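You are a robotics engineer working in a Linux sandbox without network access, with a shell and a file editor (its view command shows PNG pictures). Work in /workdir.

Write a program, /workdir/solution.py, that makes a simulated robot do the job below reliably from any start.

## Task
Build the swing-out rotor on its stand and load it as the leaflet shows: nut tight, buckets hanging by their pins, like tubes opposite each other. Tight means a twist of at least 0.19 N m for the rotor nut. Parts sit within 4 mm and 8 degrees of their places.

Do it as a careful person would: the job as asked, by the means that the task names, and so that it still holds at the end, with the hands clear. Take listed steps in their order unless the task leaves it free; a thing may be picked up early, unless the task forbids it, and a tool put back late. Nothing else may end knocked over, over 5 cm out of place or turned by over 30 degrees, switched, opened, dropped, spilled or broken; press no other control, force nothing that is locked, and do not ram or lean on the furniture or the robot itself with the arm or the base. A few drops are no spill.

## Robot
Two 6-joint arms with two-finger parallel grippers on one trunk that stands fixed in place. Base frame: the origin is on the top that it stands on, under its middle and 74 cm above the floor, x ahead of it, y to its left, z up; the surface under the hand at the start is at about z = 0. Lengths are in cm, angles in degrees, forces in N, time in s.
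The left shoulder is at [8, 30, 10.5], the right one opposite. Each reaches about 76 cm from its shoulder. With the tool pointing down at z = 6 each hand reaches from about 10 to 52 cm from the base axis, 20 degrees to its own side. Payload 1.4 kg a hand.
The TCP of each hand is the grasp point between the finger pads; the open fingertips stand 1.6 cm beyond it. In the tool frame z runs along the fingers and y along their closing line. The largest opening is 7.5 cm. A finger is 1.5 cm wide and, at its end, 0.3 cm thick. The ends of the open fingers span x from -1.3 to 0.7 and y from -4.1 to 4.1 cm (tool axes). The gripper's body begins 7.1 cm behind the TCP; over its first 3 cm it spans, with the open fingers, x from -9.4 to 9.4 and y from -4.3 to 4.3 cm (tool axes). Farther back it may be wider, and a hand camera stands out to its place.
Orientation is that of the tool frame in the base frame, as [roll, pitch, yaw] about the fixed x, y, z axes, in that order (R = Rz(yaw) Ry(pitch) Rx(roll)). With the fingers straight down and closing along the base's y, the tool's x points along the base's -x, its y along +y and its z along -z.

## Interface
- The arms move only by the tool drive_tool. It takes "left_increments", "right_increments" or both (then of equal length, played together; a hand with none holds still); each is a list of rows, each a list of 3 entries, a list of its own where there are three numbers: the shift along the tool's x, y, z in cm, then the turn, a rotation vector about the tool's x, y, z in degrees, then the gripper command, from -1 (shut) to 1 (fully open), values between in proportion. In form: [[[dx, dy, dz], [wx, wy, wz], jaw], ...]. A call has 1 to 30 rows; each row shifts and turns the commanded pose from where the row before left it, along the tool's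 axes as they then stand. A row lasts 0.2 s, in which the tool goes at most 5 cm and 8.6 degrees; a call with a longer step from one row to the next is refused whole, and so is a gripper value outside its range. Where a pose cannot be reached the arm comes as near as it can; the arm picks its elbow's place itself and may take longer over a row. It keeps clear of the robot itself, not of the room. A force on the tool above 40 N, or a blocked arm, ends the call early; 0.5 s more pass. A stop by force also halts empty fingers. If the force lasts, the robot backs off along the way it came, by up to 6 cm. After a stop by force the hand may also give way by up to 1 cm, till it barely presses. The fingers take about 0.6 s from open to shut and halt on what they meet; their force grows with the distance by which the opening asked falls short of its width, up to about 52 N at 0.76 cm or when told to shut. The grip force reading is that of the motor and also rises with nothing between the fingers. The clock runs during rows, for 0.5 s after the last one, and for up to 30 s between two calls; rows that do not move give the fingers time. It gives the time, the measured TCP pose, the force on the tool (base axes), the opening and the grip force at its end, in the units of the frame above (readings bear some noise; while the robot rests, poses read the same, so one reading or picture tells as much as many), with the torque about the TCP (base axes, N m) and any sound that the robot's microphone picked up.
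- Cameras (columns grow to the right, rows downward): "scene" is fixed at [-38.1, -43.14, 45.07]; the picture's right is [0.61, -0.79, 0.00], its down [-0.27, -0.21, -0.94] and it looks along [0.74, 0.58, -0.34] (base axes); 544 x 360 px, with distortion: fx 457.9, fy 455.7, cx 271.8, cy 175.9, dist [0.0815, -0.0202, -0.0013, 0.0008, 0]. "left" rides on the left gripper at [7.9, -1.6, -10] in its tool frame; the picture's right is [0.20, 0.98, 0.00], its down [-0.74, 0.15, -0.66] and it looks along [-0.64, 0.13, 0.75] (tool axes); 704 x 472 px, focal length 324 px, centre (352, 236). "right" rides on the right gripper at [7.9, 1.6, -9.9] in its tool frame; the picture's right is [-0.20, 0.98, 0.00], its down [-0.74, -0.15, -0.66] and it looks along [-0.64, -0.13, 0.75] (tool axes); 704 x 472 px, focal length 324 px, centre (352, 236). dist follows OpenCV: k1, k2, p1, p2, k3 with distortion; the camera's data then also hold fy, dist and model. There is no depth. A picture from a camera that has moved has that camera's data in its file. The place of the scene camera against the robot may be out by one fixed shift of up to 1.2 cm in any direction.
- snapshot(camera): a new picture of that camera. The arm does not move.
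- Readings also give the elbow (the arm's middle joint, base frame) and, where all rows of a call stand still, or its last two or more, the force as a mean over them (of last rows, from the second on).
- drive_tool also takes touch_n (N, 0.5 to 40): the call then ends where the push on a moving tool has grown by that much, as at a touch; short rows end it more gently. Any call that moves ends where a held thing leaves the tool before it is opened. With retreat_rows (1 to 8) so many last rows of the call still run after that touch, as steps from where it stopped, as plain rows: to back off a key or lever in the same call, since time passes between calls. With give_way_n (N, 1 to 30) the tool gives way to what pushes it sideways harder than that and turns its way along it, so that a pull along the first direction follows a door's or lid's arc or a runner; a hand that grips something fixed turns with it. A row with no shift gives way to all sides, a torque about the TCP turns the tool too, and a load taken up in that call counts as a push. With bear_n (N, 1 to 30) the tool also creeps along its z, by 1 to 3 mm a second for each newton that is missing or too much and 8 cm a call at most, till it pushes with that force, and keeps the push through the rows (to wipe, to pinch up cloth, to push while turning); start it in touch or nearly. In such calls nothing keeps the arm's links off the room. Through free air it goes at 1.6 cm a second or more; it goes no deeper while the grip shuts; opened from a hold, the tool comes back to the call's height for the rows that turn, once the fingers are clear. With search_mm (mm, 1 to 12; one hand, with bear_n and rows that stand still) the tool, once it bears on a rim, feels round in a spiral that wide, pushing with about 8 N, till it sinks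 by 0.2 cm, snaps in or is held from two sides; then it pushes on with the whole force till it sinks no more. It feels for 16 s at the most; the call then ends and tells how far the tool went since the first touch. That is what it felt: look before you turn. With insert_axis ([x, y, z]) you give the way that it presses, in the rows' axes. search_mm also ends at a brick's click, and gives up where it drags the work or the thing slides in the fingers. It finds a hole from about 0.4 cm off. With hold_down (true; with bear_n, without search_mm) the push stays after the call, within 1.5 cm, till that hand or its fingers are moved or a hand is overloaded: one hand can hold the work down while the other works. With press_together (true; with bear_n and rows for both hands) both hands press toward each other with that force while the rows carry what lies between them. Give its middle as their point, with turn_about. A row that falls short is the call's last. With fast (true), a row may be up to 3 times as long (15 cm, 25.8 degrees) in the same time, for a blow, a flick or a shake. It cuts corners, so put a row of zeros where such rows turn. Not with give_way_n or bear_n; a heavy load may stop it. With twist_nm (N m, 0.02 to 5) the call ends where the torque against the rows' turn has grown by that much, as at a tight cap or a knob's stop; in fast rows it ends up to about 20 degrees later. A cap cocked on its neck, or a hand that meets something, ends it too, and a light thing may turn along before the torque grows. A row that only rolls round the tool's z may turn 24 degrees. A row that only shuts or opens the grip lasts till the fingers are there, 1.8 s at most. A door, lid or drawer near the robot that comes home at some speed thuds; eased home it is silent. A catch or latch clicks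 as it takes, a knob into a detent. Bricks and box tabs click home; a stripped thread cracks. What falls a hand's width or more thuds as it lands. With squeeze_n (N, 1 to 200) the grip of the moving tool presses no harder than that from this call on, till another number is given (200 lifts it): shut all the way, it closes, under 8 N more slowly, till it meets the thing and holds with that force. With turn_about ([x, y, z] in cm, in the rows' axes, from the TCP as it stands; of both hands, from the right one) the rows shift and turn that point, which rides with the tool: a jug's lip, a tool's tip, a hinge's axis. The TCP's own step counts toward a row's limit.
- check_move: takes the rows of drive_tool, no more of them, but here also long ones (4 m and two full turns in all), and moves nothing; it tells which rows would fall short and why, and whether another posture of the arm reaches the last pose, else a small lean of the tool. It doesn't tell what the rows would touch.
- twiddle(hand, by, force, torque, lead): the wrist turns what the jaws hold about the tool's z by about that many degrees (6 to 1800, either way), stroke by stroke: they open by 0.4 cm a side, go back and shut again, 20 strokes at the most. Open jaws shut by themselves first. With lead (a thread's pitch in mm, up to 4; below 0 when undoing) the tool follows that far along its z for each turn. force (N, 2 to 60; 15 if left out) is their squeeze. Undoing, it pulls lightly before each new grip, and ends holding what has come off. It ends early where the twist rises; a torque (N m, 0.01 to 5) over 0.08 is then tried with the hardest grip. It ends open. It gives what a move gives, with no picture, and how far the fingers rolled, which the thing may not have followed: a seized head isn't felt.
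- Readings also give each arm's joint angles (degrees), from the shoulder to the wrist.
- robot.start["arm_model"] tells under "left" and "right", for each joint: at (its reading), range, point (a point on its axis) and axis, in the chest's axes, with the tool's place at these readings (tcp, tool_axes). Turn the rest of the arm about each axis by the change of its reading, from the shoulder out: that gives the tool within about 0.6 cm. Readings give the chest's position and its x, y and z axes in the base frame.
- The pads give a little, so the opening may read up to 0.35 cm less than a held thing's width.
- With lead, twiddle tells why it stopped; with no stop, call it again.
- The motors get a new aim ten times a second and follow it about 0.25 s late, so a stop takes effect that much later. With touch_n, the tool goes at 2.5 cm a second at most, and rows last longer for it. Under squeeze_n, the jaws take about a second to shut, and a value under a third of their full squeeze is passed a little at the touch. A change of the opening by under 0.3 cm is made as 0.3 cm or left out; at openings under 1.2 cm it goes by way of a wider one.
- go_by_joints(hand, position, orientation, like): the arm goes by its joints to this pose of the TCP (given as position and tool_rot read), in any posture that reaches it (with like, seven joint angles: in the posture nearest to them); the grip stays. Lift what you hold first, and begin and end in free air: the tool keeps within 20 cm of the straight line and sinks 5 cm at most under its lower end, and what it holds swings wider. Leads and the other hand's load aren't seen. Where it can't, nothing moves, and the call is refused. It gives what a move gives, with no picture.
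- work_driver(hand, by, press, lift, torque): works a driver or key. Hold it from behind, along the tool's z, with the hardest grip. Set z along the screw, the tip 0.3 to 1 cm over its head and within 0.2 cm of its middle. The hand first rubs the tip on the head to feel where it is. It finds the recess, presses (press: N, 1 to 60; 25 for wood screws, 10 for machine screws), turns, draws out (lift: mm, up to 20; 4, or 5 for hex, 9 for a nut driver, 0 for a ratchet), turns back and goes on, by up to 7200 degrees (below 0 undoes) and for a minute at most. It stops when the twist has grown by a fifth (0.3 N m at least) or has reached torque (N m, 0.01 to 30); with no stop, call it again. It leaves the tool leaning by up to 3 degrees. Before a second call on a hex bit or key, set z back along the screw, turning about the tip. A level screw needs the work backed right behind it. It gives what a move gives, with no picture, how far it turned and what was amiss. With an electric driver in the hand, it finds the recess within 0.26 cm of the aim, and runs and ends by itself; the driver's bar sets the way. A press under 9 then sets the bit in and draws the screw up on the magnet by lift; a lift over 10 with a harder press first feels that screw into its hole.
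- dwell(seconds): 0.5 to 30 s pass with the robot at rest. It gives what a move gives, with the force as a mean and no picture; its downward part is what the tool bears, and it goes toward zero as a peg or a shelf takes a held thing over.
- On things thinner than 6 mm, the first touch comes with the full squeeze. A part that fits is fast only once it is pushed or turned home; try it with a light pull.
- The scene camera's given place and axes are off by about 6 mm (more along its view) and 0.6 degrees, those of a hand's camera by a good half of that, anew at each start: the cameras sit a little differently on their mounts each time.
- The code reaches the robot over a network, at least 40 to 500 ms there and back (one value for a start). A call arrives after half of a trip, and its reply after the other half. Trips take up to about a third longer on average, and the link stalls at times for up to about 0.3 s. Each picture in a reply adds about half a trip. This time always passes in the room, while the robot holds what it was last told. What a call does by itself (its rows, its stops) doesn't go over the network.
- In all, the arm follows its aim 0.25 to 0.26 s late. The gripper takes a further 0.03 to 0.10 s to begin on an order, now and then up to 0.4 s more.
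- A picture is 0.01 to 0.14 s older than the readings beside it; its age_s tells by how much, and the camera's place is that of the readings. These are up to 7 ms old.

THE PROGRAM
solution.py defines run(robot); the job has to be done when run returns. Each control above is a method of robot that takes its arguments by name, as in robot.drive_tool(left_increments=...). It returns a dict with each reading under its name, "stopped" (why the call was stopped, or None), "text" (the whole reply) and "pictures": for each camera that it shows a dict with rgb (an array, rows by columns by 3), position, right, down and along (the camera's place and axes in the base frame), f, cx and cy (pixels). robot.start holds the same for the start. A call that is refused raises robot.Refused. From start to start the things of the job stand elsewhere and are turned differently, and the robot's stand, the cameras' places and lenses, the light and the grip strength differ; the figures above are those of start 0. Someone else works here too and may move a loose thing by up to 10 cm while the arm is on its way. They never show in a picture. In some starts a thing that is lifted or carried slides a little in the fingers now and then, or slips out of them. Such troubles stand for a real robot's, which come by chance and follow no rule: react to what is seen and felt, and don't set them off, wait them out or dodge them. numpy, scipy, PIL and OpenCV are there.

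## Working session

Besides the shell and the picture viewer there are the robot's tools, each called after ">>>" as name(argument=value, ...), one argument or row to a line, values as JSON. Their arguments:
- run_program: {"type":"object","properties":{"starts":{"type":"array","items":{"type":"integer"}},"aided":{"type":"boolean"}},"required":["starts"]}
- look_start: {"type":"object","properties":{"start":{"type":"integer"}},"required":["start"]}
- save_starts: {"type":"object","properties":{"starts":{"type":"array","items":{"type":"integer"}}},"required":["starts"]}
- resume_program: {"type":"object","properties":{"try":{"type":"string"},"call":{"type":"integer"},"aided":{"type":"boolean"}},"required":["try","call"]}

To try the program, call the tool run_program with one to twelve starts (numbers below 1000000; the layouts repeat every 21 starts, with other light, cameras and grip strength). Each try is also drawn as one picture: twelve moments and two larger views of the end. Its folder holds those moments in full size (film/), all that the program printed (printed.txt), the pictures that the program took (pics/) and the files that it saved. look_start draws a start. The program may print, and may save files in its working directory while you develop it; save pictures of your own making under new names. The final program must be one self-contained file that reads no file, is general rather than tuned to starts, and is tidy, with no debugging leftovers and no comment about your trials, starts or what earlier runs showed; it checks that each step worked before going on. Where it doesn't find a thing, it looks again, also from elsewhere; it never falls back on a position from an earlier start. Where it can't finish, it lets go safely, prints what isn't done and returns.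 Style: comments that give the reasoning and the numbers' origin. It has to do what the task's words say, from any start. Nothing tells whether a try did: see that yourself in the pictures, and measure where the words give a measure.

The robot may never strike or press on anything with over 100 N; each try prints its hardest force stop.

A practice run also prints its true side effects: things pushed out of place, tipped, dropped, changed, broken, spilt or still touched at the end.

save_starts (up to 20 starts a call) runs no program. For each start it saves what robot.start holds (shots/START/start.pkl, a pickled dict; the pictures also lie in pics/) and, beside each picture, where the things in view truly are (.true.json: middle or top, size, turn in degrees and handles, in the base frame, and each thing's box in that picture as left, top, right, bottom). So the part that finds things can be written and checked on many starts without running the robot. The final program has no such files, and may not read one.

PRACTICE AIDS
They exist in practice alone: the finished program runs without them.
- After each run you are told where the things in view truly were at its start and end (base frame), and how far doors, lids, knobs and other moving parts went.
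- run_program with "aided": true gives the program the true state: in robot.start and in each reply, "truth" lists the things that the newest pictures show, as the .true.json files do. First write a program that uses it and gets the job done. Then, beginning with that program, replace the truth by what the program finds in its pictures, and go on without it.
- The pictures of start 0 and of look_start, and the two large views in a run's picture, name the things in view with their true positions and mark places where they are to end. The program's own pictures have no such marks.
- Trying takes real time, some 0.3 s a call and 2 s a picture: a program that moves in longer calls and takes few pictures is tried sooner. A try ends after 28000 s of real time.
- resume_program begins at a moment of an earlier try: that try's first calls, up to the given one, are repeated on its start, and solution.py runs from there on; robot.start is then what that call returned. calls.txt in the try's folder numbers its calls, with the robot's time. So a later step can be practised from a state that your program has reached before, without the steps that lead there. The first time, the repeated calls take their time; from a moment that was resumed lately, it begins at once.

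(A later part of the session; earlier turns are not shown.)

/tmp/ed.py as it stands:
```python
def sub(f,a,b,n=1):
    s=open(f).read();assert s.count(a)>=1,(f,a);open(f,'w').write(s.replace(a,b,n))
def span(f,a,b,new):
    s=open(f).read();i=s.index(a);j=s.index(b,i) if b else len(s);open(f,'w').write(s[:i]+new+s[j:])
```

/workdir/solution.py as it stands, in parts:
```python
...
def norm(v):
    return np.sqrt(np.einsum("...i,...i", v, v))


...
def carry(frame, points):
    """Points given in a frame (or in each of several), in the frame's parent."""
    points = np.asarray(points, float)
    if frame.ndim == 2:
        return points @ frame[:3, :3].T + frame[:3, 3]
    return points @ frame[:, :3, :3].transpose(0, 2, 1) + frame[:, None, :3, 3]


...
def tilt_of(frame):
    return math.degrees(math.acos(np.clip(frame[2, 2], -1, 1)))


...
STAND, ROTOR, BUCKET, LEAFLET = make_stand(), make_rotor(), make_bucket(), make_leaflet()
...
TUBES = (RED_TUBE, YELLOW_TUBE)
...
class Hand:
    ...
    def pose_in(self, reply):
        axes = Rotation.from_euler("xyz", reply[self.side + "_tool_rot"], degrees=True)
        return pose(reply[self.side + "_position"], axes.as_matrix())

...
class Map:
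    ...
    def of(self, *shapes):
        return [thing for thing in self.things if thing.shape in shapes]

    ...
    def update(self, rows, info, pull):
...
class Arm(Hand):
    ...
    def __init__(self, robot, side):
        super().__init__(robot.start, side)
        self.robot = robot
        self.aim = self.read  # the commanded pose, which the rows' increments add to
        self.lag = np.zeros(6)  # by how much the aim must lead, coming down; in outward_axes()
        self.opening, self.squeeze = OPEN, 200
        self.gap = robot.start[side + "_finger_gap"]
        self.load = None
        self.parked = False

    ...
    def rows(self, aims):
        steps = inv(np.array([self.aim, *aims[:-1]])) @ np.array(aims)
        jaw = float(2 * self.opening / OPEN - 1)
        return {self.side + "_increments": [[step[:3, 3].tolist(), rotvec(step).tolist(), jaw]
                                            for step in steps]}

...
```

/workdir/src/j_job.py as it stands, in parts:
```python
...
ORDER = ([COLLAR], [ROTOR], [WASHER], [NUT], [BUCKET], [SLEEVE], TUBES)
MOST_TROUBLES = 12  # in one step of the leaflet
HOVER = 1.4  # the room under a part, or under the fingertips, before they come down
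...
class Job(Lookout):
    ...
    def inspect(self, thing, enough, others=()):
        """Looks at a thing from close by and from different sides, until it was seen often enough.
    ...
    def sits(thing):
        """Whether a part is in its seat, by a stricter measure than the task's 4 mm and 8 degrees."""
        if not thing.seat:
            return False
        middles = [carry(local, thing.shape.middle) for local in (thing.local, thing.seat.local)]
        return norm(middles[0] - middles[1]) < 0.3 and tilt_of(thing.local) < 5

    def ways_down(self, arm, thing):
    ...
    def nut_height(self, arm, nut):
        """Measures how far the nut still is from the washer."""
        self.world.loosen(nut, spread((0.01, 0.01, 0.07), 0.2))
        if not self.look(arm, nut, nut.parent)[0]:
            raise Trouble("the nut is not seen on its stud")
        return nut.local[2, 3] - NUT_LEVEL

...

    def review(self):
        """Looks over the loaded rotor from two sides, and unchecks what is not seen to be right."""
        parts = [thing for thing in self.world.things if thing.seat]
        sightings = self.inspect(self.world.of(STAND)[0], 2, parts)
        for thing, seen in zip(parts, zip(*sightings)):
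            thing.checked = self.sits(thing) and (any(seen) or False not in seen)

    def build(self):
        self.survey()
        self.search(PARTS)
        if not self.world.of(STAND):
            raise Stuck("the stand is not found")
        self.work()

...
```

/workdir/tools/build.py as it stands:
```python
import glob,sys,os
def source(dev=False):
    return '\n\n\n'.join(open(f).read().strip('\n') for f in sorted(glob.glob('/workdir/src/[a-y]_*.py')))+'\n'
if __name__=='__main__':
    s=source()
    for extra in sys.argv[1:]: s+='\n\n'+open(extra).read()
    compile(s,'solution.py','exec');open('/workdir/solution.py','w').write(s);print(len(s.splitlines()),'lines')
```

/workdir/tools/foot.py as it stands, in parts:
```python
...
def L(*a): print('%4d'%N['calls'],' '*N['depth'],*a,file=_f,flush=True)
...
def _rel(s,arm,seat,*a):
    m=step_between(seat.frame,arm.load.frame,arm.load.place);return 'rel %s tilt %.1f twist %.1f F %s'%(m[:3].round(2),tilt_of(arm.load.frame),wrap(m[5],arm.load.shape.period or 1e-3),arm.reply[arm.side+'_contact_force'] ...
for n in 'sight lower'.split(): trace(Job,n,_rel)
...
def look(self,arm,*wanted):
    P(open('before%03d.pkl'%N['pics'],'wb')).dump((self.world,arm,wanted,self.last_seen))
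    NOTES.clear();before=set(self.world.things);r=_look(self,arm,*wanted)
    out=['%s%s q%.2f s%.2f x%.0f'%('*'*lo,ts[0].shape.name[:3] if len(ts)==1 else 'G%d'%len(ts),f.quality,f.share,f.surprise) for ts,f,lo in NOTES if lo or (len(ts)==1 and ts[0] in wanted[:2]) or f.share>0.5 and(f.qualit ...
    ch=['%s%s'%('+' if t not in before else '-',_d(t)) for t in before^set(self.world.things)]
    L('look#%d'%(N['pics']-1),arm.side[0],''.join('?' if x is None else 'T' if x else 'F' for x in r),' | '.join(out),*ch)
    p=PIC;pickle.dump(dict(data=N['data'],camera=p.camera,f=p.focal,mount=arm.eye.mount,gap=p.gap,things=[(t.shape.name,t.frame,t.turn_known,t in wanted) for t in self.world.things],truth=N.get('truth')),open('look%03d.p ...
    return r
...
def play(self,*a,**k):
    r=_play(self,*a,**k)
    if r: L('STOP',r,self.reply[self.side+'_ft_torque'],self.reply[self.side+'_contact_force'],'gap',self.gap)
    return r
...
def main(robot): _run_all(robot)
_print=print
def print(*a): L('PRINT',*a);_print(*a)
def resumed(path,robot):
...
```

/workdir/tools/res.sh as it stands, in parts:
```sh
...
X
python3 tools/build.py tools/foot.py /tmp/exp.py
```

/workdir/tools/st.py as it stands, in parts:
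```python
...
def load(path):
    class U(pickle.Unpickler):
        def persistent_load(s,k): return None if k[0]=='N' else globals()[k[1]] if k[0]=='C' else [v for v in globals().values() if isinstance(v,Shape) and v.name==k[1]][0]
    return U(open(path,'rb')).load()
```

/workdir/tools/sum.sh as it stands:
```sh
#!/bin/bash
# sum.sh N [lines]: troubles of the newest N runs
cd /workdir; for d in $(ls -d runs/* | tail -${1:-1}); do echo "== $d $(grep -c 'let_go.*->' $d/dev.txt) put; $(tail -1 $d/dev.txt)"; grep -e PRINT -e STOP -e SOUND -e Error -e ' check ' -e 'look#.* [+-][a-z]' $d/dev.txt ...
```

>>> run_program(
  starts=[49,50,51,52,53,54],
)

```text
start 49: the program crashed; ended at 72 s after 45 calls; force stops 0; side effects: none; picture: runs/029_start49/film.png
truly, at the start (base frame, cm): rotor stand middle [33.2, 14.5, 6.3], turned 75.0 degrees; collar middle [22.4, -2.9, 0.6], turned -87.0 degrees; rotor middle [26.9, 33.6, 1.3], turned -103.0 degrees; thick washer middle [24.3, -21.2, 0.4], turned -160.0 degrees; swing bucket middle [26.9, 47.8, 4.0], turned 127.0 degrees; tube sleeve middle [29.4, 2.8, 4.3], turned -85.0 degrees; yellow tube middle [40.4, -6.8, 6.6], turned -99.0 degrees; swing bucket middle [35.9, 54.5, 4.0], turned -42.0 degrees; tube sleeve middle [9.5, -8.9, 4.3], turned 8.0 degrees; red tube middle [38.3, -19.8, 6.6], turned -99.0 degrees; swing bucket middle [45.5, 39.8, 4.0], turned -114.0 degrees; tube sleeve middle [16.6, 7.0, 4.3], turned -50.0 degrees; yellow tube middle [39.7, -11.2, 6.6], turned -99.0 degrees; swing bucket middle [40.9, 27.5, 4.0], turned -10.0 degrees; red tube middle [39.0, -15.5, 6.6], turned -99.0 degrees; tube holder middle [39.4, -13.3, 3.5], turned -99.0 degrees
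truly, at the end (base frame, cm): rotor stand middle [33.2, 14.5, 6.3], turned 75.0 degrees; collar middle [22.4, -2.9, 0.6], turned -87.0 degrees; rotor middle [26.9, 33.6, 1.3], turned -103.0 degrees; thick washer middle [24.3, -21.2, 0.4], turned -160.0 degrees; swing bucket middle [26.9, 47.8, 4.0], turned 127.0 degrees; tube sleeve middle [29.4, 2.8, 4.3], turned -85.0 degrees; yellow tube middle [40.4, -6.8, 6.6], turned -99.0 degrees; swing bucket middle [35.9, 54.5, 4.0], turned -42.0 degrees; tube sleeve middle [9.5, -8.9, 4.3], turned 8.0 degrees; red tube middle [38.3, -19.8, 6.6], turned -99.0 degrees; swing bucket middle [45.5, 39.8, 4.0], turned -114.0 degrees; tube sleeve middle [16.6, 7.0, 4.3], turned -50.0 degrees; yellow tube middle [39.7, -11.2, 6.6], turned -99.0 degrees; swing bucket middle [40.9, 27.5, 4.0], turned -10.0 degrees; tube sleeve middle [30.8, -4.3, 4.3], turned 141.0 degrees; red tube middle [39.0, -15.5, 6.6], turned -99.0 degrees
Traceback (most recent call last):
  File "solution.py", line 2259, in run
    try: main(Proxy(robot))
         ~~~~^^^^^^^^^^^^^^
  File "solution.py", line 2249, in main
    def main(robot): _run_all(robot)
                     ~~~~~~~~^^^^^^^
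  File "solution.py", line 2139, in run
    job.build()
    ~~~~~~~~~^^
  File "solution.py", line 2116, in build
    self.survey()
    ~~~~~~~~~~~^^
  File "solution.py", line 2239, in survey
    try: _survey(self)
         ~~~~~~~^^^^^^
  File "solution.py", line 2168, in g
    N['depth']-=1;L(name,*(map(_d,a) if name not in('sight','lower','insert','bring') else ()),'->',_d(r) if r is not None else '',post(self,*a) if post else '',*(['%.1fs'%(time.process_time()-t)] if time.process_time()-t>2 else []));return r
                  ~^^^^^^^^^^^^^^^^^^^^^^^^^^^^^^^^^^^^^^^^^^^^^^^^^^^^^^^^^^^^^^^^^^^^^^^^^^^^^^^^^^^^^^^^^^^^^^^^^^^^^^^^^^^^^^^^^^^^^^^^^^^^^^^^^^^^^^^^^^^^^^^^^^^^^^^^^^^^^^^^^^^^^^^^^^^^^^^^^^^^^^^^^^^^^^^^^^^^^^^^^^^^^^^^^^^^^^
  File "solution.py", line 2152, in L
    def L(*a): print('%4d'%N['calls'],' '*N['depth'],*a,file=_f,flush=True)
               ~~~~~^^^^^^^^^^^^^^^^^^^^^^^^^^^^^^^^^^^^^^^^^^^^^^^^^^^^^^^
TypeError: print() got an unexpected keyword argument 'file'

During handling of the above exception, another exception occurred:

Traceback (most recent call last):
  File "solution.py", line 2261, in run
    L(traceback.format_exc()[-600:] if not isinstance(e,(Trouble,Stuck)) else e);print('EXC',repr(e))
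    ~^^^^^^^^^^^^^^^^^^^^^^^^^^^^^^^^^^^^^^^^^^^^^^^^^^^^^^^^^^^^^^^^^^^^^^^^^^^
  File "solution.py", line 2152, in L
    def L(*a): print('%4d'%N['calls'],' '*N['depth'],*a,file=_f,flush=True)
               ~~~~~^^^^^^^^^^^^^^^^^^^^^^^^^^^^^^^^^^^^^^^^^^^^^^^^^^^^^^^
TypeError: print() got an unexpected keyword argument 'file'

start 50: the program crashed; ended at 79 s after 45 calls; force stops 0; side effects: none; picture: runs/029_start50/film.png
truly, at the start (base frame, cm): rotor stand middle [39.4, 22.1, 6.3], turned -140.0 degrees; collar middle [22.1, 15.6, 0.6], turned 163.0 degrees; rotor middle [46.8, 39.1, 1.3], turned -145.0 degrees; thick washer middle [42.2, -17.7, 0.4], turned -105.0 degrees; swing bucket middle [40.2, 62.9, 4.0], turned 57.0 degrees; tube sleeve middle [36.5, 5.9, 4.3], turned 54.0 degrees; yellow tube middle [32.2, -1.1, 6.6], turned -131.0 degrees; swing bucket middle [58.2, 54.8, 4.0], turned -131.0 degrees; tube sleeve middle [8.1, -8.5, 4.3], turned -101.0 degrees; red tube middle [23.7, -11.1, 6.6], turned -131.0 degrees; swing bucket middle [70.6, 30.2, 4.0], turned 143.0 degrees; tube sleeve middle [16.7, -1.4, 4.3], turned 23.0 degrees; yellow tube middle [29.4, -4.4, 6.6], turned -131.0 degrees; swing bucket middle [59.5, 21.8, 4.0], turned -64.0 degrees; tube sleeve middle [25.3, 7.9, 4.3], turned -70.0 degrees; red tube middle [26.5, -7.7, 6.6], turned -131.0 degrees
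truly, at the end (base frame, cm): rotor stand middle [39.4, 22.1, 6.3], turned -140.0 degrees; collar middle [22.1, 15.6, 0.6], turned 163.0 degrees; rotor middle [46.8, 39.1, 1.3], turned -145.0 degrees; thick washer middle [42.2, -17.7, 0.4], turned -105.0 degrees; swing bucket middle [40.2, 62.9, 4.0], turned 57.0 degrees; tube sleeve middle [36.5, 5.9, 4.3], turned 54.0 degrees; yellow tube middle [32.2, -1.1, 6.6], turned -131.0 degrees; swing bucket middle [58.2, 54.8, 4.0], turned -131.0 degrees; tube sleeve middle [8.1, -8.5, 4.3], turned -101.0 degrees; red tube middle [23.7, -11.1, 6.6], turned -131.0 degrees; swing bucket middle [70.6, 30.2, 4.0], turned 143.0 degrees; tube sleeve middle [16.7, -1.4, 4.3], turned 23.0 degrees; yellow tube middle [29.4, -4.4, 6.6], turned -131.0 degrees; swing bucket middle [59.5, 21.8, 4.0], turned -64.0 degrees; tube sleeve middle [25.3, 7.9, 4.3], turned -70.0 degrees; red tube middle [26.5, -7.7, 6.6], turned -131.0 degrees
Traceback (most recent call last):
  File "solution.py", line 2259, in run
    try: main(Proxy(robot))
         ~~~~^^^^^^^^^^^^^^
  File "solution.py", line 2249, in main
    def main(robot): _run_all(robot)
                     ~~~~~~~~^^^^^^^
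  File "solution.py", line 2139, in run
    job.build()
    ~~~~~~~~~^^
  File "solution.py", line 2116, in build
    self.survey()
    ~~~~~~~~~~~^^
  File "solution.py", line 2239, in survey
    try: _survey(self)
         ~~~~~~~^^^^^^
  File "solution.py", line 2168, in g
    N['depth']-=1;L(name,*(map(_d,a) if name not in('sight','lower','insert','bring') else ()),'->',_d(r) if r is not None else '',post(self,*a) if post else '',*(['%.1fs'%(time.process_time()-t)] if time.process_time()-t>2 else []));return r
                  ~^^^^^^^^^^^^^^^^^^^^^^^^^^^^^^^^^^^^^^^^^^^^^^^^^^^^^^^^^^^^^^^^^^^^^^^^^^^^^^^^^^^^^^^^^^^^^^^^^^^^^^^^^^^^^^^^^^^^^^^^^^^^^^^^^^^^^^^^^^^^^^^^^^^^^^^^^^^^^^^^^^^^^^^^^^^^^^^^^^^^^^^^^^^^^^^^^^^^^^^^^^^^^^^^^^^^^^
  File "solution.py", line 2152, in L
    def L(*a): print('%4d'%N['calls'],' '*N['depth'],*a,file=_f,flush=True)
               ~~~~~^^^^^^^^^^^^^^^^^^^^^^^^^^^^^^^^^^^^^^^^^^^^^^^^^^^^^^^
TypeError: print() got an unexpected keyword argument 'file'

During handling of the above exception, another exception occurred:

Traceback (most recent call last):
  File "solution.py", line 2261, in run
    L(traceback.format_exc()[-600:] if not isinstance(e,(Trouble,Stuck)) else e);print('EXC',repr(e))
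    ~^^^^^^^^^^^^^^^^^^^^^^^^^^^^^^^^^^^^^^^^^^^^^^^^^^^^^^^^^^^^^^^^^^^^^^^^^^^
  File "solution.py", line 2152, in L
    def L(*a): print('%4d'%N['calls'],' '*N['depth'],*a,file=_f,flush=True)
               ~~~~~^^^^^^^^^^^^^^^^^^^^^^^^^^^^^^^^^^^^^^^^^^^^^^^^^^^^^^^
TypeError: print() got an unexpected keyword argument 'file'

start 51: the program crashed; ended at 69 s after 45 calls; force stops 0; side effects: none; picture: runs/029_start51/film.png
truly, at the start (base frame, cm): rotor stand middle [39.9, 17.5, 6.3], turned -77.0 degrees; rotor middle [30.5, 35.0, 1.3], turned -90.0 degrees; thick washer middle [29.3, 5.5, 0.4], turned -5.0 degrees; swing bucket middle [12.3, 42.4, 4.0], turned 40.0 degrees; tube sleeve middle [10.4, 2.3, 4.3], turned 121.0 degrees; yellow tube middle [39.3, 4.0, 6.6], turned -96.0 degrees; tube sleeve middle [17.5, -23.3, 4.3], turned 54.0 degrees; red tube middle [37.9, -9.1, 6.6], turned -96.0 degrees; swing bucket middle [46.6, 43.1, 4.0], turned -81.0 degrees; tube sleeve middle [14.0, 12.6, 4.3], turned 169.0 degrees; yellow tube middle [38.8, -0.3, 6.6], turned -96.0 degrees; swing bucket middle [44.8, 31.3, 4.0], turned 2.0 degrees; tube sleeve middle [40.5, -20.3, 4.3], turned 80.0 degrees; red tube middle [38.4, -4.7, 6.6], turned -96.0 degrees; rotor nut middle [24.7, -10.6, 0.9], turned -55.0 degrees; leaflet middle [63.6, 13.4, 13.3], turned -93.0 degrees
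truly, at the end (base frame, cm): rotor stand middle [39.9, 17.5, 6.3], turned -77.0 degrees; collar middle [22.6, 19.7, 0.6], turned 104.0 degrees; rotor middle [30.5, 35.0, 1.3], turned -90.0 degrees; thick washer middle [29.3, 5.5, 0.4], turned -5.0 degrees; swing bucket middle [12.3, 42.4, 4.0], turned 40.0 degrees; tube sleeve middle [10.4, 2.3, 4.3], turned 121.0 degrees; yellow tube middle [39.3, 4.0, 6.6], turned -96.0 degrees; swing bucket middle [25.2, 53.6, 4.0], turned -63.0 degrees; tube sleeve middle [17.5, -23.3, 4.3], turned 54.0 degrees; red tube middle [37.9, -9.1, 6.6], turned -96.0 degrees; swing bucket middle [46.6, 43.1, 4.0], turned -81.0 degrees; tube sleeve middle [14.0, 12.6, 4.3], turned 169.0 degrees; yellow tube middle [38.8, -0.3, 6.6], turned -96.0 degrees; swing bucket middle [44.8, 31.3, 4.0], turned 2.0 degrees; tube sleeve middle [40.5, -20.3, 4.3], turned 80.0 degrees; red tube middle [38.4, -4.7, 6.6], turned -96.0 degrees
Traceback (most recent call last):
  File "solution.py", line 2259, in run
    try: main(Proxy(robot))
         ~~~~^^^^^^^^^^^^^^
  File "solution.py", line 2249, in main
    def main(robot): _run_all(robot)
                     ~~~~~~~~^^^^^^^
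  File "solution.py", line 2139, in run
    job.build()
    ~~~~~~~~~^^
  File "solution.py", line 2116, in build
    self.survey()
    ~~~~~~~~~~~^^
  File "solution.py", line 2239, in survey
    try: _survey(self)
         ~~~~~~~^^^^^^
  File "solution.py", line 2168, in g
    N['depth']-=1;L(name,*(map(_d,a) if name not in('sight','lower','insert','bring') else ()),'->',_d(r) if r is not None else '',post(self,*a) if post else '',*(['%.1fs'%(time.process_time()-t)] if time.process_time()-t>2 else []));return r
                  ~^^^^^^^^^^^^^^^^^^^^^^^^^^^^^^^^^^^^^^^^^^^^^^^^^^^^^^^^^^^^^^^^^^^^^^^^^^^^^^^^^^^^^^^^^^^^^^^^^^^^^^^^^^^^^^^^^^^^^^^^^^^^^^^^^^^^^^^^^^^^^^^^^^^^^^^^^^^^^^^^^^^^^^^^^^^^^^^^^^^^^^^^^^^^^^^^^^^^^^^^^^^^^^^^^^^^^^
  File "solution.py", line 2152, in L
    def L(*a): print('%4d'%N['calls'],' '*N['depth'],*a,file=_f,flush=True)
               ~~~~~^^^^^^^^^^^^^^^^^^^^^^^^^^^^^^^^^^^^^^^^^^^^^^^^^^^^^^^
TypeError: print() got an unexpected keyword argument 'file'

During handling of the above exception, another exception occurred:

Traceback (most recent call last):
  File "solution.py", line 2261, in run
    L(traceback.format_exc()[-600:] if not isinstance(e,(Trouble,Stuck)) else e);print('EXC',repr(e))
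    ~^^^^^^^^^^^^^^^^^^^^^^^^^^^^^^^^^^^^^^^^^^^^^^^^^^^^^^^^^^^^^^^^^^^^^^^^^^^
  File "solution.py", line 2152, in L
    def L(*a): print('%4d'%N['calls'],' '*N['depth'],*a,file=_f,flush=True)
               ~~~~~^^^^^^^^^^^^^^^^^^^^^^^^^^^^^^^^^^^^^^^^^^^^^^^^^^^^^^^
TypeError: print() got an unexpected keyword argument 'file'

start 52: the program crashed; ended at 68 s after 45 calls; force stops 0; side effects: none; picture: runs/029_start52/film.png
truly, at the start (base frame, cm): rotor stand middle [30.1, 2.3, 6.3], turned -35.0 degrees; collar middle [31.2, -21.5, 0.6], turned -89.0 degrees; rotor middle [29.4, 24.1, 1.3], turned 25.0 degrees; thick washer middle [17.0, -1.7, 0.4], turned 128.0 degrees; swing bucket middle [15.4, 45.0, 4.0], turned 152.0 degrees; tube sleeve middle [17.7, -30.4, 4.3], turned 36.0 degrees; yellow tube middle [49.5, -11.8, 6.6], turned -106.0 degrees; swing bucket middle [42.5, 44.8, 4.0], turned 100.0 degrees; tube sleeve middle [37.9, -11.0, 4.3], turned 137.0 degrees; red tube middle [45.8, -24.5, 6.6], turned -106.0 degrees; swing bucket middle [51.6, 32.3, 4.0], turned 46.0 degrees; tube sleeve middle [25.3, -35.5, 4.3], turned -177.0 degrees; yellow tube middle [48.3, -16.0, 6.6], turned -106.0 degrees; swing bucket middle [44.0, 15.8, 4.0], turned -6.0 degrees; tube sleeve middle [55.4, -37.4, 4.3], turned 142.0 degrees; red tube middle [47.1, -20.2, 6.6], turned -106.0 degrees
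truly, at the end (base frame, cm): rotor stand middle [30.1, 2.3, 6.3], turned -35.0 degrees; collar middle [31.2, -21.5, 0.6], turned -89.0 degrees; rotor middle [29.4, 24.1, 1.3], turned 25.0 degrees; thick washer middle [17.0, -1.7, 0.4], turned 128.0 degrees; swing bucket middle [15.4, 45.0, 4.0], turned 152.0 degrees; tube sleeve middle [17.7, -30.4, 4.3], turned 36.0 degrees; yellow tube middle [49.5, -11.8, 6.6], turned -106.0 degrees; swing bucket middle [42.5, 44.8, 4.0], turned 100.0 degrees; tube sleeve middle [37.9, -11.0, 4.3], turned 137.0 degrees; red tube middle [45.8, -24.5, 6.6], turned -106.0 degrees; swing bucket middle [51.6, 32.3, 4.0], turned 46.0 degrees; tube sleeve middle [25.3, -35.5, 4.3], turned -177.0 degrees; yellow tube middle [48.3, -16.0, 6.6], turned -106.0 degrees; swing bucket middle [44.0, 15.8, 4.0], turned -6.0 degrees; tube sleeve middle [55.4, -37.4, 4.3], turned 142.0 degrees; red tube middle [47.1, -20.2, 6.6], turned -106.0 degrees
Traceback (most recent call last):
  File "solution.py", line 2259, in run
    try: main(Proxy(robot))
         ~~~~^^^^^^^^^^^^^^
  File "solution.py", line 2249, in main
    def main(robot): _run_all(robot)
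                     ~~~~~~~~^^^^^^^
  File "solution.py", line 2139, in run
    job.build()
    ~~~~~~~~~^^
  File "solution.py", line 2116, in build
    self.survey()
    ~~~~~~~~~~~^^
  File "solution.py", line 2239, in survey
    try: _survey(self)
         ~~~~~~~^^^^^^
  File "solution.py", line 2168, in g
    N['depth']-=1;L(name,*(map(_d,a) if name not in('sight','lower','insert','bring') else ()),'->',_d(r) if r is not None else '',post(self,*a) if post else '',*(['%.1fs'%(time.process_time()-t)] if time.process_time()-t>2 else []));return r
                  ~^^^^^^^^^^^^^^^^^^^^^^^^^^^^^^^^^^^^^^^^^^^^^^^^^^^^^^^^^^^^^^^^^^^^^^^^^^^^^^^^^^^^^^^^^^^^^^^^^^^^^^^^^^^^^^^^^^^^^^^^^^^^^^^^^^^^^^^^^^^^^^^^^^^^^^^^^^^^^^^^^^^^^^^^^^^^^^^^^^^^^^^^^^^^^^^^^^^^^^^^^^^^^^^^^^^^^^
  File "solution.py", line 2152, in L
    def L(*a): print('%4d'%N['calls'],' '*N['depth'],*a,file=_f,flush=True)
               ~~~~~^^^^^^^^^^^^^^^^^^^^^^^^^^^^^^^^^^^^^^^^^^^^^^^^^^^^^^^
TypeError: print() got an unexpected keyword argument 'file'

During handling of the above exception, another exception occurred:

Traceback (most recent call last):
  File "solution.py", line 2261, in run
    L(traceback.format_exc()[-600:] if not isinstance(e,(Trouble,Stuck)) else e);print('EXC',repr(e))
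    ~^^^^^^^^^^^^^^^^^^^^^^^^^^^^^^^^^^^^^^^^^^^^^^^^^^^^^^^^^^^^^^^^^^^^^^^^^^^
  File "solution.py", line 2152, in L
    def L(*a): print('%4d'%N['calls'],' '*N['depth'],*a,file=_f,flush=True)
               ~~~~~^^^^^^^^^^^^^^^^^^^^^^^^^^^^^^^^^^^^^^^^^^^^^^^^^^^^^^^
TypeError: print() got an unexpected keyword argument 'file'

start 53: the program crashed; ended at 69 s after 45 calls; force stops 0; side effects: none; picture: runs/029_start53/film.png
truly, at the start (base frame, cm): rotor stand middle [38.0, 14.9, 6.3], turned 122.0 degrees; collar middle [22.2, -5.4, 0.6], turned 22.0 degrees; rotor middle [49.9, 27.9, 1.3], turned -135.0 degrees; thick washer middle [13.9, -3.8, 0.4], turned -154.0 degrees; swing bucket middle [58.8, 42.5, 4.0], turned -80.0 degrees; tube sleeve middle [21.5, 28.9, 4.3], turned -93.0 degrees; yellow tube middle [40.7, -4.4, 6.6], turned -134.0 degrees; swing bucket middle [73.5, 36.6, 4.0], turned -17.0 degrees; tube sleeve middle [47.3, 8.3, 4.3], turned 44.0 degrees; red tube middle [31.6, -14.0, 6.6], turned -134.0 degrees; swing bucket middle [73.2, 25.4, 4.0], turned 24.0 degrees; tube sleeve middle [21.0, -17.1, 4.3], turned -149.0 degrees; yellow tube middle [37.7, -7.6, 6.6], turned -134.0 degrees; swing bucket middle [62.1, 20.9, 4.0], turned -113.0 degrees; tube sleeve middle [2.9, -14.5, 4.3], turned -5.0 degrees; red tube middle [34.7, -10.8, 6.6], turned -134.0 degrees
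truly, at the end (base frame, cm): rotor stand middle [38.0, 14.9, 6.3], turned 122.0 degrees; collar middle [22.2, -5.4, 0.6], turned 22.0 degrees; rotor middle [49.9, 27.9, 1.3], turned -135.0 degrees; thick washer middle [13.9, -3.8, 0.4], turned -154.0 degrees; swing bucket middle [58.8, 42.5, 4.0], turned -80.0 degrees; tube sleeve middle [21.5, 28.9, 4.3], turned -93.0 degrees; yellow tube middle [40.7, -4.4, 6.6], turned -134.0 degrees; swing bucket middle [73.5, 36.6, 4.0], turned -17.0 degrees; tube sleeve middle [47.3, 8.3, 4.3], turned 44.0 degrees; red tube middle [31.6, -14.0, 6.6], turned -134.0 degrees; swing bucket middle [73.2, 25.4, 4.0], turned 24.0 degrees; tube sleeve middle [21.0, -17.1, 4.3], turned -149.0 degrees; yellow tube middle [37.7, -7.6, 6.6], turned -134.0 degrees; swing bucket middle [62.1, 20.9, 4.0], turned -113.0 degrees; tube sleeve middle [2.9, -14.5, 4.3], turned -5.0 degrees; red tube middle [34.7, -10.8, 6.6], turned -134.0 degrees
Traceback (most recent call last):
  File "solution.py", line 2259, in run
    try: main(Proxy(robot))
         ~~~~^^^^^^^^^^^^^^
  File "solution.py", line 2249, in main
    def main(robot): _run_all(robot)
                     ~~~~~~~~^^^^^^^
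  File "solution.py", line 2139, in run
    job.build()
    ~~~~~~~~~^^
  File "solution.py", line 2116, in build
    self.survey()
    ~~~~~~~~~~~^^
  File "solution.py", line 2239, in survey
    try: _survey(self)
         ~~~~~~~^^^^^^
  File "solution.py", line 2168, in g
    N['depth']-=1;L(name,*(map(_d,a) if name not in('sight','lower','insert','bring') else ()),'->',_d(r) if r is not None else '',post(self,*a) if post else '',*(['%.1fs'%(time.process_time()-t)] if time.process_time()-t>2 else []));return r
                  ~^^^^^^^^^^^^^^^^^^^^^^^^^^^^^^^^^^^^^^^^^^^^^^^^^^^^^^^^^^^^^^^^^^^^^^^^^^^^^^^^^^^^^^^^^^^^^^^^^^^^^^^^^^^^^^^^^^^^^^^^^^^^^^^^^^^^^^^^^^^^^^^^^^^^^^^^^^^^^^^^^^^^^^^^^^^^^^^^^^^^^^^^^^^^^^^^^^^^^^^^^^^^^^^^^^^^^^
  File "solution.py", line 2152, in L
    def L(*a): print('%4d'%N['calls'],' '*N['depth'],*a,file=_f,flush=True)
               ~~~~~^^^^^^^^^^^^^^^^^^^^^^^^^^^^^^^^^^^^^^^^^^^^^^^^^^^^^^^
TypeError: print() got an unexpected keyword argument 'file'

During handling of the above exception, another exception occurred:

Traceback (most recent call last):
  File "solution.py", line 2261, in run
    L(traceback.format_exc()[-600:] if not isinstance(e,(Trouble,Stuck)) else e);print('EXC',repr(e))
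    ~^^^^^^^^^^^^^^^^^^^^^^^^^^^^^^^^^^^^^^^^^^^^^^^^^^^^^^^^^^^^^^^^^^^^^^^^^^^
  File "solution.py", line 2152, in L
    def L(*a): print('%4d'%N['calls'],' '*N['depth'],*a,file=_f,flush=True)
               ~~~~~^^^^^^^^^^^^^^^^^^^^^^^^^^^^^^^^^^^^^^^^^^^^^^^^^^^^^^^
TypeError: print() got an unexpected keyword argument 'file'

start 54: the program crashed; ended at 72 s after 45 calls; force stops 0; side effects: none; picture: runs/029_start54/film.png
truly, at the start (base frame, cm): rotor stand middle [27.1, 16.4, 6.3], turned 153.0 degrees; collar middle [25.3, -26.1, 0.6], turned -79.0 degrees; rotor middle [23.6, 36.8, 1.3], turned -93.0 degrees; thick washer middle [38.1, 2.4, 0.4], turned 100.0 degrees; swing bucket middle [12.0, 58.4, 4.0], turned 147.0 degrees; tube sleeve middle [23.8, -5.3, 4.3], turned -175.0 degrees; yellow tube middle [33.9, -10.5, 6.6], turned -83.0 degrees; swing bucket middle [29.0, 49.5, 4.0], turned -71.0 degrees; tube sleeve middle [47.1, -24.4, 4.3], turned -103.0 degrees; red tube middle [35.5, -23.6, 6.6], turned -83.0 degrees; swing bucket middle [47.4, 41.0, 4.0], turned 81.0 degrees; tube sleeve middle [12.3, 4.5, 4.3], turned 14.0 degrees; yellow tube middle [34.4, -14.8, 6.6], turned -83.0 degrees; swing bucket middle [37.7, 31.4, 4.0], turned -37.0 degrees; tube sleeve middle [46.5, 4.8, 4.3], turned 107.0 degrees; red tube middle [35.0, -19.2, 6.6], turned -83.0 degrees
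truly, at the end (base frame, cm): rotor stand middle [27.1, 16.4, 6.3], turned 153.0 degrees; collar middle [25.3, -26.1, 0.6], turned -79.0 degrees; rotor middle [23.6, 36.8, 1.3], turned -93.0 degrees; thick washer middle [38.1, 2.4, 0.4], turned 100.0 degrees; swing bucket middle [12.0, 58.4, 4.0], turned 147.0 degrees; tube sleeve middle [23.8, -5.3, 4.3], turned -175.0 degrees; yellow tube middle [33.9, -10.5, 6.6], turned -83.0 degrees; swing bucket middle [29.0, 49.5, 4.0], turned -71.0 degrees; tube sleeve middle [47.1, -24.4, 4.3], turned -103.0 degrees; red tube middle [35.5, -23.6, 6.6], turned -83.0 degrees; swing bucket middle [47.4, 41.0, 4.0], turned 81.0 degrees; tube sleeve middle [12.3, 4.5, 4.3], turned 14.0 degrees; yellow tube middle [34.4, -14.8, 6.6], turned -83.0 degrees; swing bucket middle [37.7, 31.4, 4.0], turned -37.0 degrees; tube sleeve middle [46.5, 4.8, 4.3], turned 107.0 degrees; red tube middle [35.0, -19.2, 6.6], turned -83.0 degrees
Traceback (most recent call last):
  File "solution.py", line 2259, in run
    try: main(Proxy(robot))
         ~~~~^^^^^^^^^^^^^^
  File "solution.py", line 2249, in main
    def main(robot): _run_all(robot)
                     ~~~~~~~~^^^^^^^
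  File "solution.py", line 2139, in run
    job.build()
    ~~~~~~~~~^^
  File "solution.py", line 2116, in build
    self.survey()
    ~~~~~~~~~~~^^
  File "solution.py", line 2239, in survey
    try: _survey(self)
         ~~~~~~~^^^^^^
  File "solution.py", line 2168, in g
    N['depth']-=1;L(name,*(map(_d,a) if name not in('sight','lower','insert','bring') else ()),'->',_d(r) if r is not None else '',post(self,*a) if post else '',*(['%.1fs'%(time.process_time()-t)] if time.process_time()-t>2 else []));return r
                  ~^^^^^^^^^^^^^^^^^^^^^^^^^^^^^^^^^^^^^^^^^^^^^^^^^^^^^^^^^^^^^^^^^^^^^^^^^^^^^^^^^^^^^^^^^^^^^^^^^^^^^^^^^^^^^^^^^^^^^^^^^^^^^^^^^^^^^^^^^^^^^^^^^^^^^^^^^^^^^^^^^^^^^^^^^^^^^^^^^^^^^^^^^^^^^^^^^^^^^^^^^^^^^^^^^^^^^^
  File "solution.py", line 2152, in L
    def L(*a): print('%4d'%N['calls'],' '*N['depth'],*a,file=_f,flush=True)
               ~~~~~^^^^^^^^^^^^^^^^^^^^^^^^^^^^^^^^^^^^^^^^^^^^^^^^^^^^^^^
TypeError: print() got an unexpected keyword argument 'file'

During handling of the above exception, another exception occurred:

Traceback (most recent call last):
  File "solution.py", line 2261, in run
    L(traceback.format_exc()[-600:] if not isinstance(e,(Trouble,Stuck)) else e);print('EXC',repr(e))
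    ~^^^^^^^^^^^^^^^^^^^^^^^^^^^^^^^^^^^^^^^^^^^^^^^^^^^^^^^^^^^^^^^^^^^^^^^^^^^
  File "solution.py", line 2152, in L
    def L(*a): print('%4d'%N['calls'],' '*N['depth'],*a,file=_f,flush=True)
               ~~~~~^^^^^^^^^^^^^^^^^^^^^^^^^^^^^^^^^^^^^^^^^^^^^^^^^^^^^^^
TypeError: print() got an unexpected keyword argument 'file'
```

```bash
cd /workdir && tools/sum.sh 6
```

```text
== runs/029_start49 0 put; 
== runs/029_start50 0 put; 
== runs/029_start51 0 put; 
== runs/029_start52 0 put; 
== runs/029_start53 0 put; 
== runs/029_start54 0 put; 
```

```bash
cd /workdir && python3 - <<'X'
exec(open('/tmp/ed.py').read())
f='src/j_job.py'
sub(f,'''        middles = [carry(local, thing.shape.middle) for local in (thing.local, thing.seat.local)]
        return norm(middles[0] - middles[1]) < 0.3 and tilt_of(thing.local) < 5
''','''        off = carry(thing.local, thing.shape.middle) - carry(thing.seat.local, thing.shape.middle)
        return norm(off[:2]) < 0.3 and off[2] < 0.3 and tilt_of(thing.local) < 5
''')
span(f,"    def review(","    def build(",'''    def review(self):
        """Looks over the loaded rotor from two sides. Only the tubes can still be set anew."""
        parts = [thing for thing in self.world.things if thing.seat]
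        sightings = self.inspect(self.world.of(STAND)[0], 2, parts)
        for thing, seen in zip(parts, zip(*sightings)):
            if not self.sits(thing) or (False in seen and not any(seen)):
                print(f"a {thing.shape.name} does not look right")
                thing.checked = thing.shape not in TUBES

''')
sub(f,'''        if not self.look(arm, nut, nut.parent)[0]:
''','''        if not self.look(arm, nut, nut.parent)[0]:
            nut.checked = False
''')
sub('tools/foot.py',"def L(*a): print(","import builtins\ndef L(*a): builtins.print(")
sub('tools/foot.py',"_print=print\n","_print=builtins.print\n")
X
cat > tools/smoke.py <<'X'
# runs solution.py against a fake robot that replays a saved survey, until the pictures run out
import pickle,os,sys,runpy,numpy as np
os.makedirs('/tmp/smoke',exist_ok=True);os.chdir('/tmp/smoke');os.system('rm -f /tmp/smoke/*')
st,log=pickle.load(open('/workdir/runs/029_start49/log.pkl','rb'))
g=runpy.run_path('/workdir/solution.py');G=g['run'].__globals__
from scipy.spatial.transform import Rotation as Ro
class R:
    start=st;n=0
    class Refused(Exception): pass
    def __init__(s): s.T={k:G['pose'](st[k+'_position'],Ro.from_euler('xyz',st[k+'_tool_rot'],degrees=True).as_matrix()) for k in('left','right')};s.gap={k:7.5 for k in s.T}
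    def rep(s):
        r=dict(stopped=None,text='')
        for k,T in s.T.items(): r.update({k+'_position':T[:3,3].tolist(),k+'_tool_rot':Ro.from_matrix(T[:3,:3]).as_euler('xyz',degrees=True).tolist(),k+'_finger_gap':s.gap[k],k+'_ft_torque':[0,0,0],k+'_contact_force':[0,0,0]})
        return r
    def go_by_joints(s,hand,position,**k): s.T[hand][:3,3]=position;return s.rep()
    def check_move(s,**k): return s.rep()
    def drive_tool(s,**k):
        for side in s.T:
            for a,b,j in k.get(side+'_increments',[]): s.T[side]=s.T[side]@G['pose'](a,G['rot'](b));s.gap[side]=(j+1)*3.75
        return s.rep()
    def snapshot(s,camera):
        s.n+=1
        return dict(log[s.n-1] if s.n<=len(log) and log[s.n-1]['cam']==camera else [e for e in log if e['cam']==camera][-1])
G['MOST_TROUBLES']=1
g['run'](R())
X
python3 tools/sim.py 3 && python3 tools/build.py tools/foot.py && time python3 tools/smoke.py 2>&1 | tail -5 | cut -c1-200; tail -5 /tmp/smoke/dev.txt | cut -c1-200; ls -la /tmp/smoke | grep -e before -e state | head -3
```

```text
3 [31. 18.] [] cL36 rL6 wL6 nL6 Tl6/130 bL12 bL12 bL12 bL18 sL18 sL18 sL18 sL18 yL30 rR42 rL48 yL36 5s
2266 lines
the fingers missed the collar
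the fingers missed the collar
Given up: the fingers missed the collar. Not done: 1 x collar, 1 x rotor, 1 x washer, 1 x nut, 4 x bucket, 4 x sleeve, 2 x red tube, 2 x yellow tube, tightening the nut.
  76  PRINT the fingers missed the collar
  76  PRINT Given up: the fingers missed the collar. Not done: 1 x collar, 1 x rotor, 1 x washer, 1 x nut, 4 x bucket, 4 x sleeve, 2 x red tube, 2 x yellow tube, tightening the nut.
  78  recover ->  
  80  recover ->  
  80  cpu 40 pics 33
-rw-r--r-- 1 agent agent   408688 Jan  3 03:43 before021.pkl
-rw-r--r-- 1 agent agent   408844 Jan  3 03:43 before022.pkl
-rw-r--r-- 1 agent agent   407909 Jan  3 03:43 before023.pkl
real	0m27.899s
user	0m39.798s
sys	0m0.454s
```

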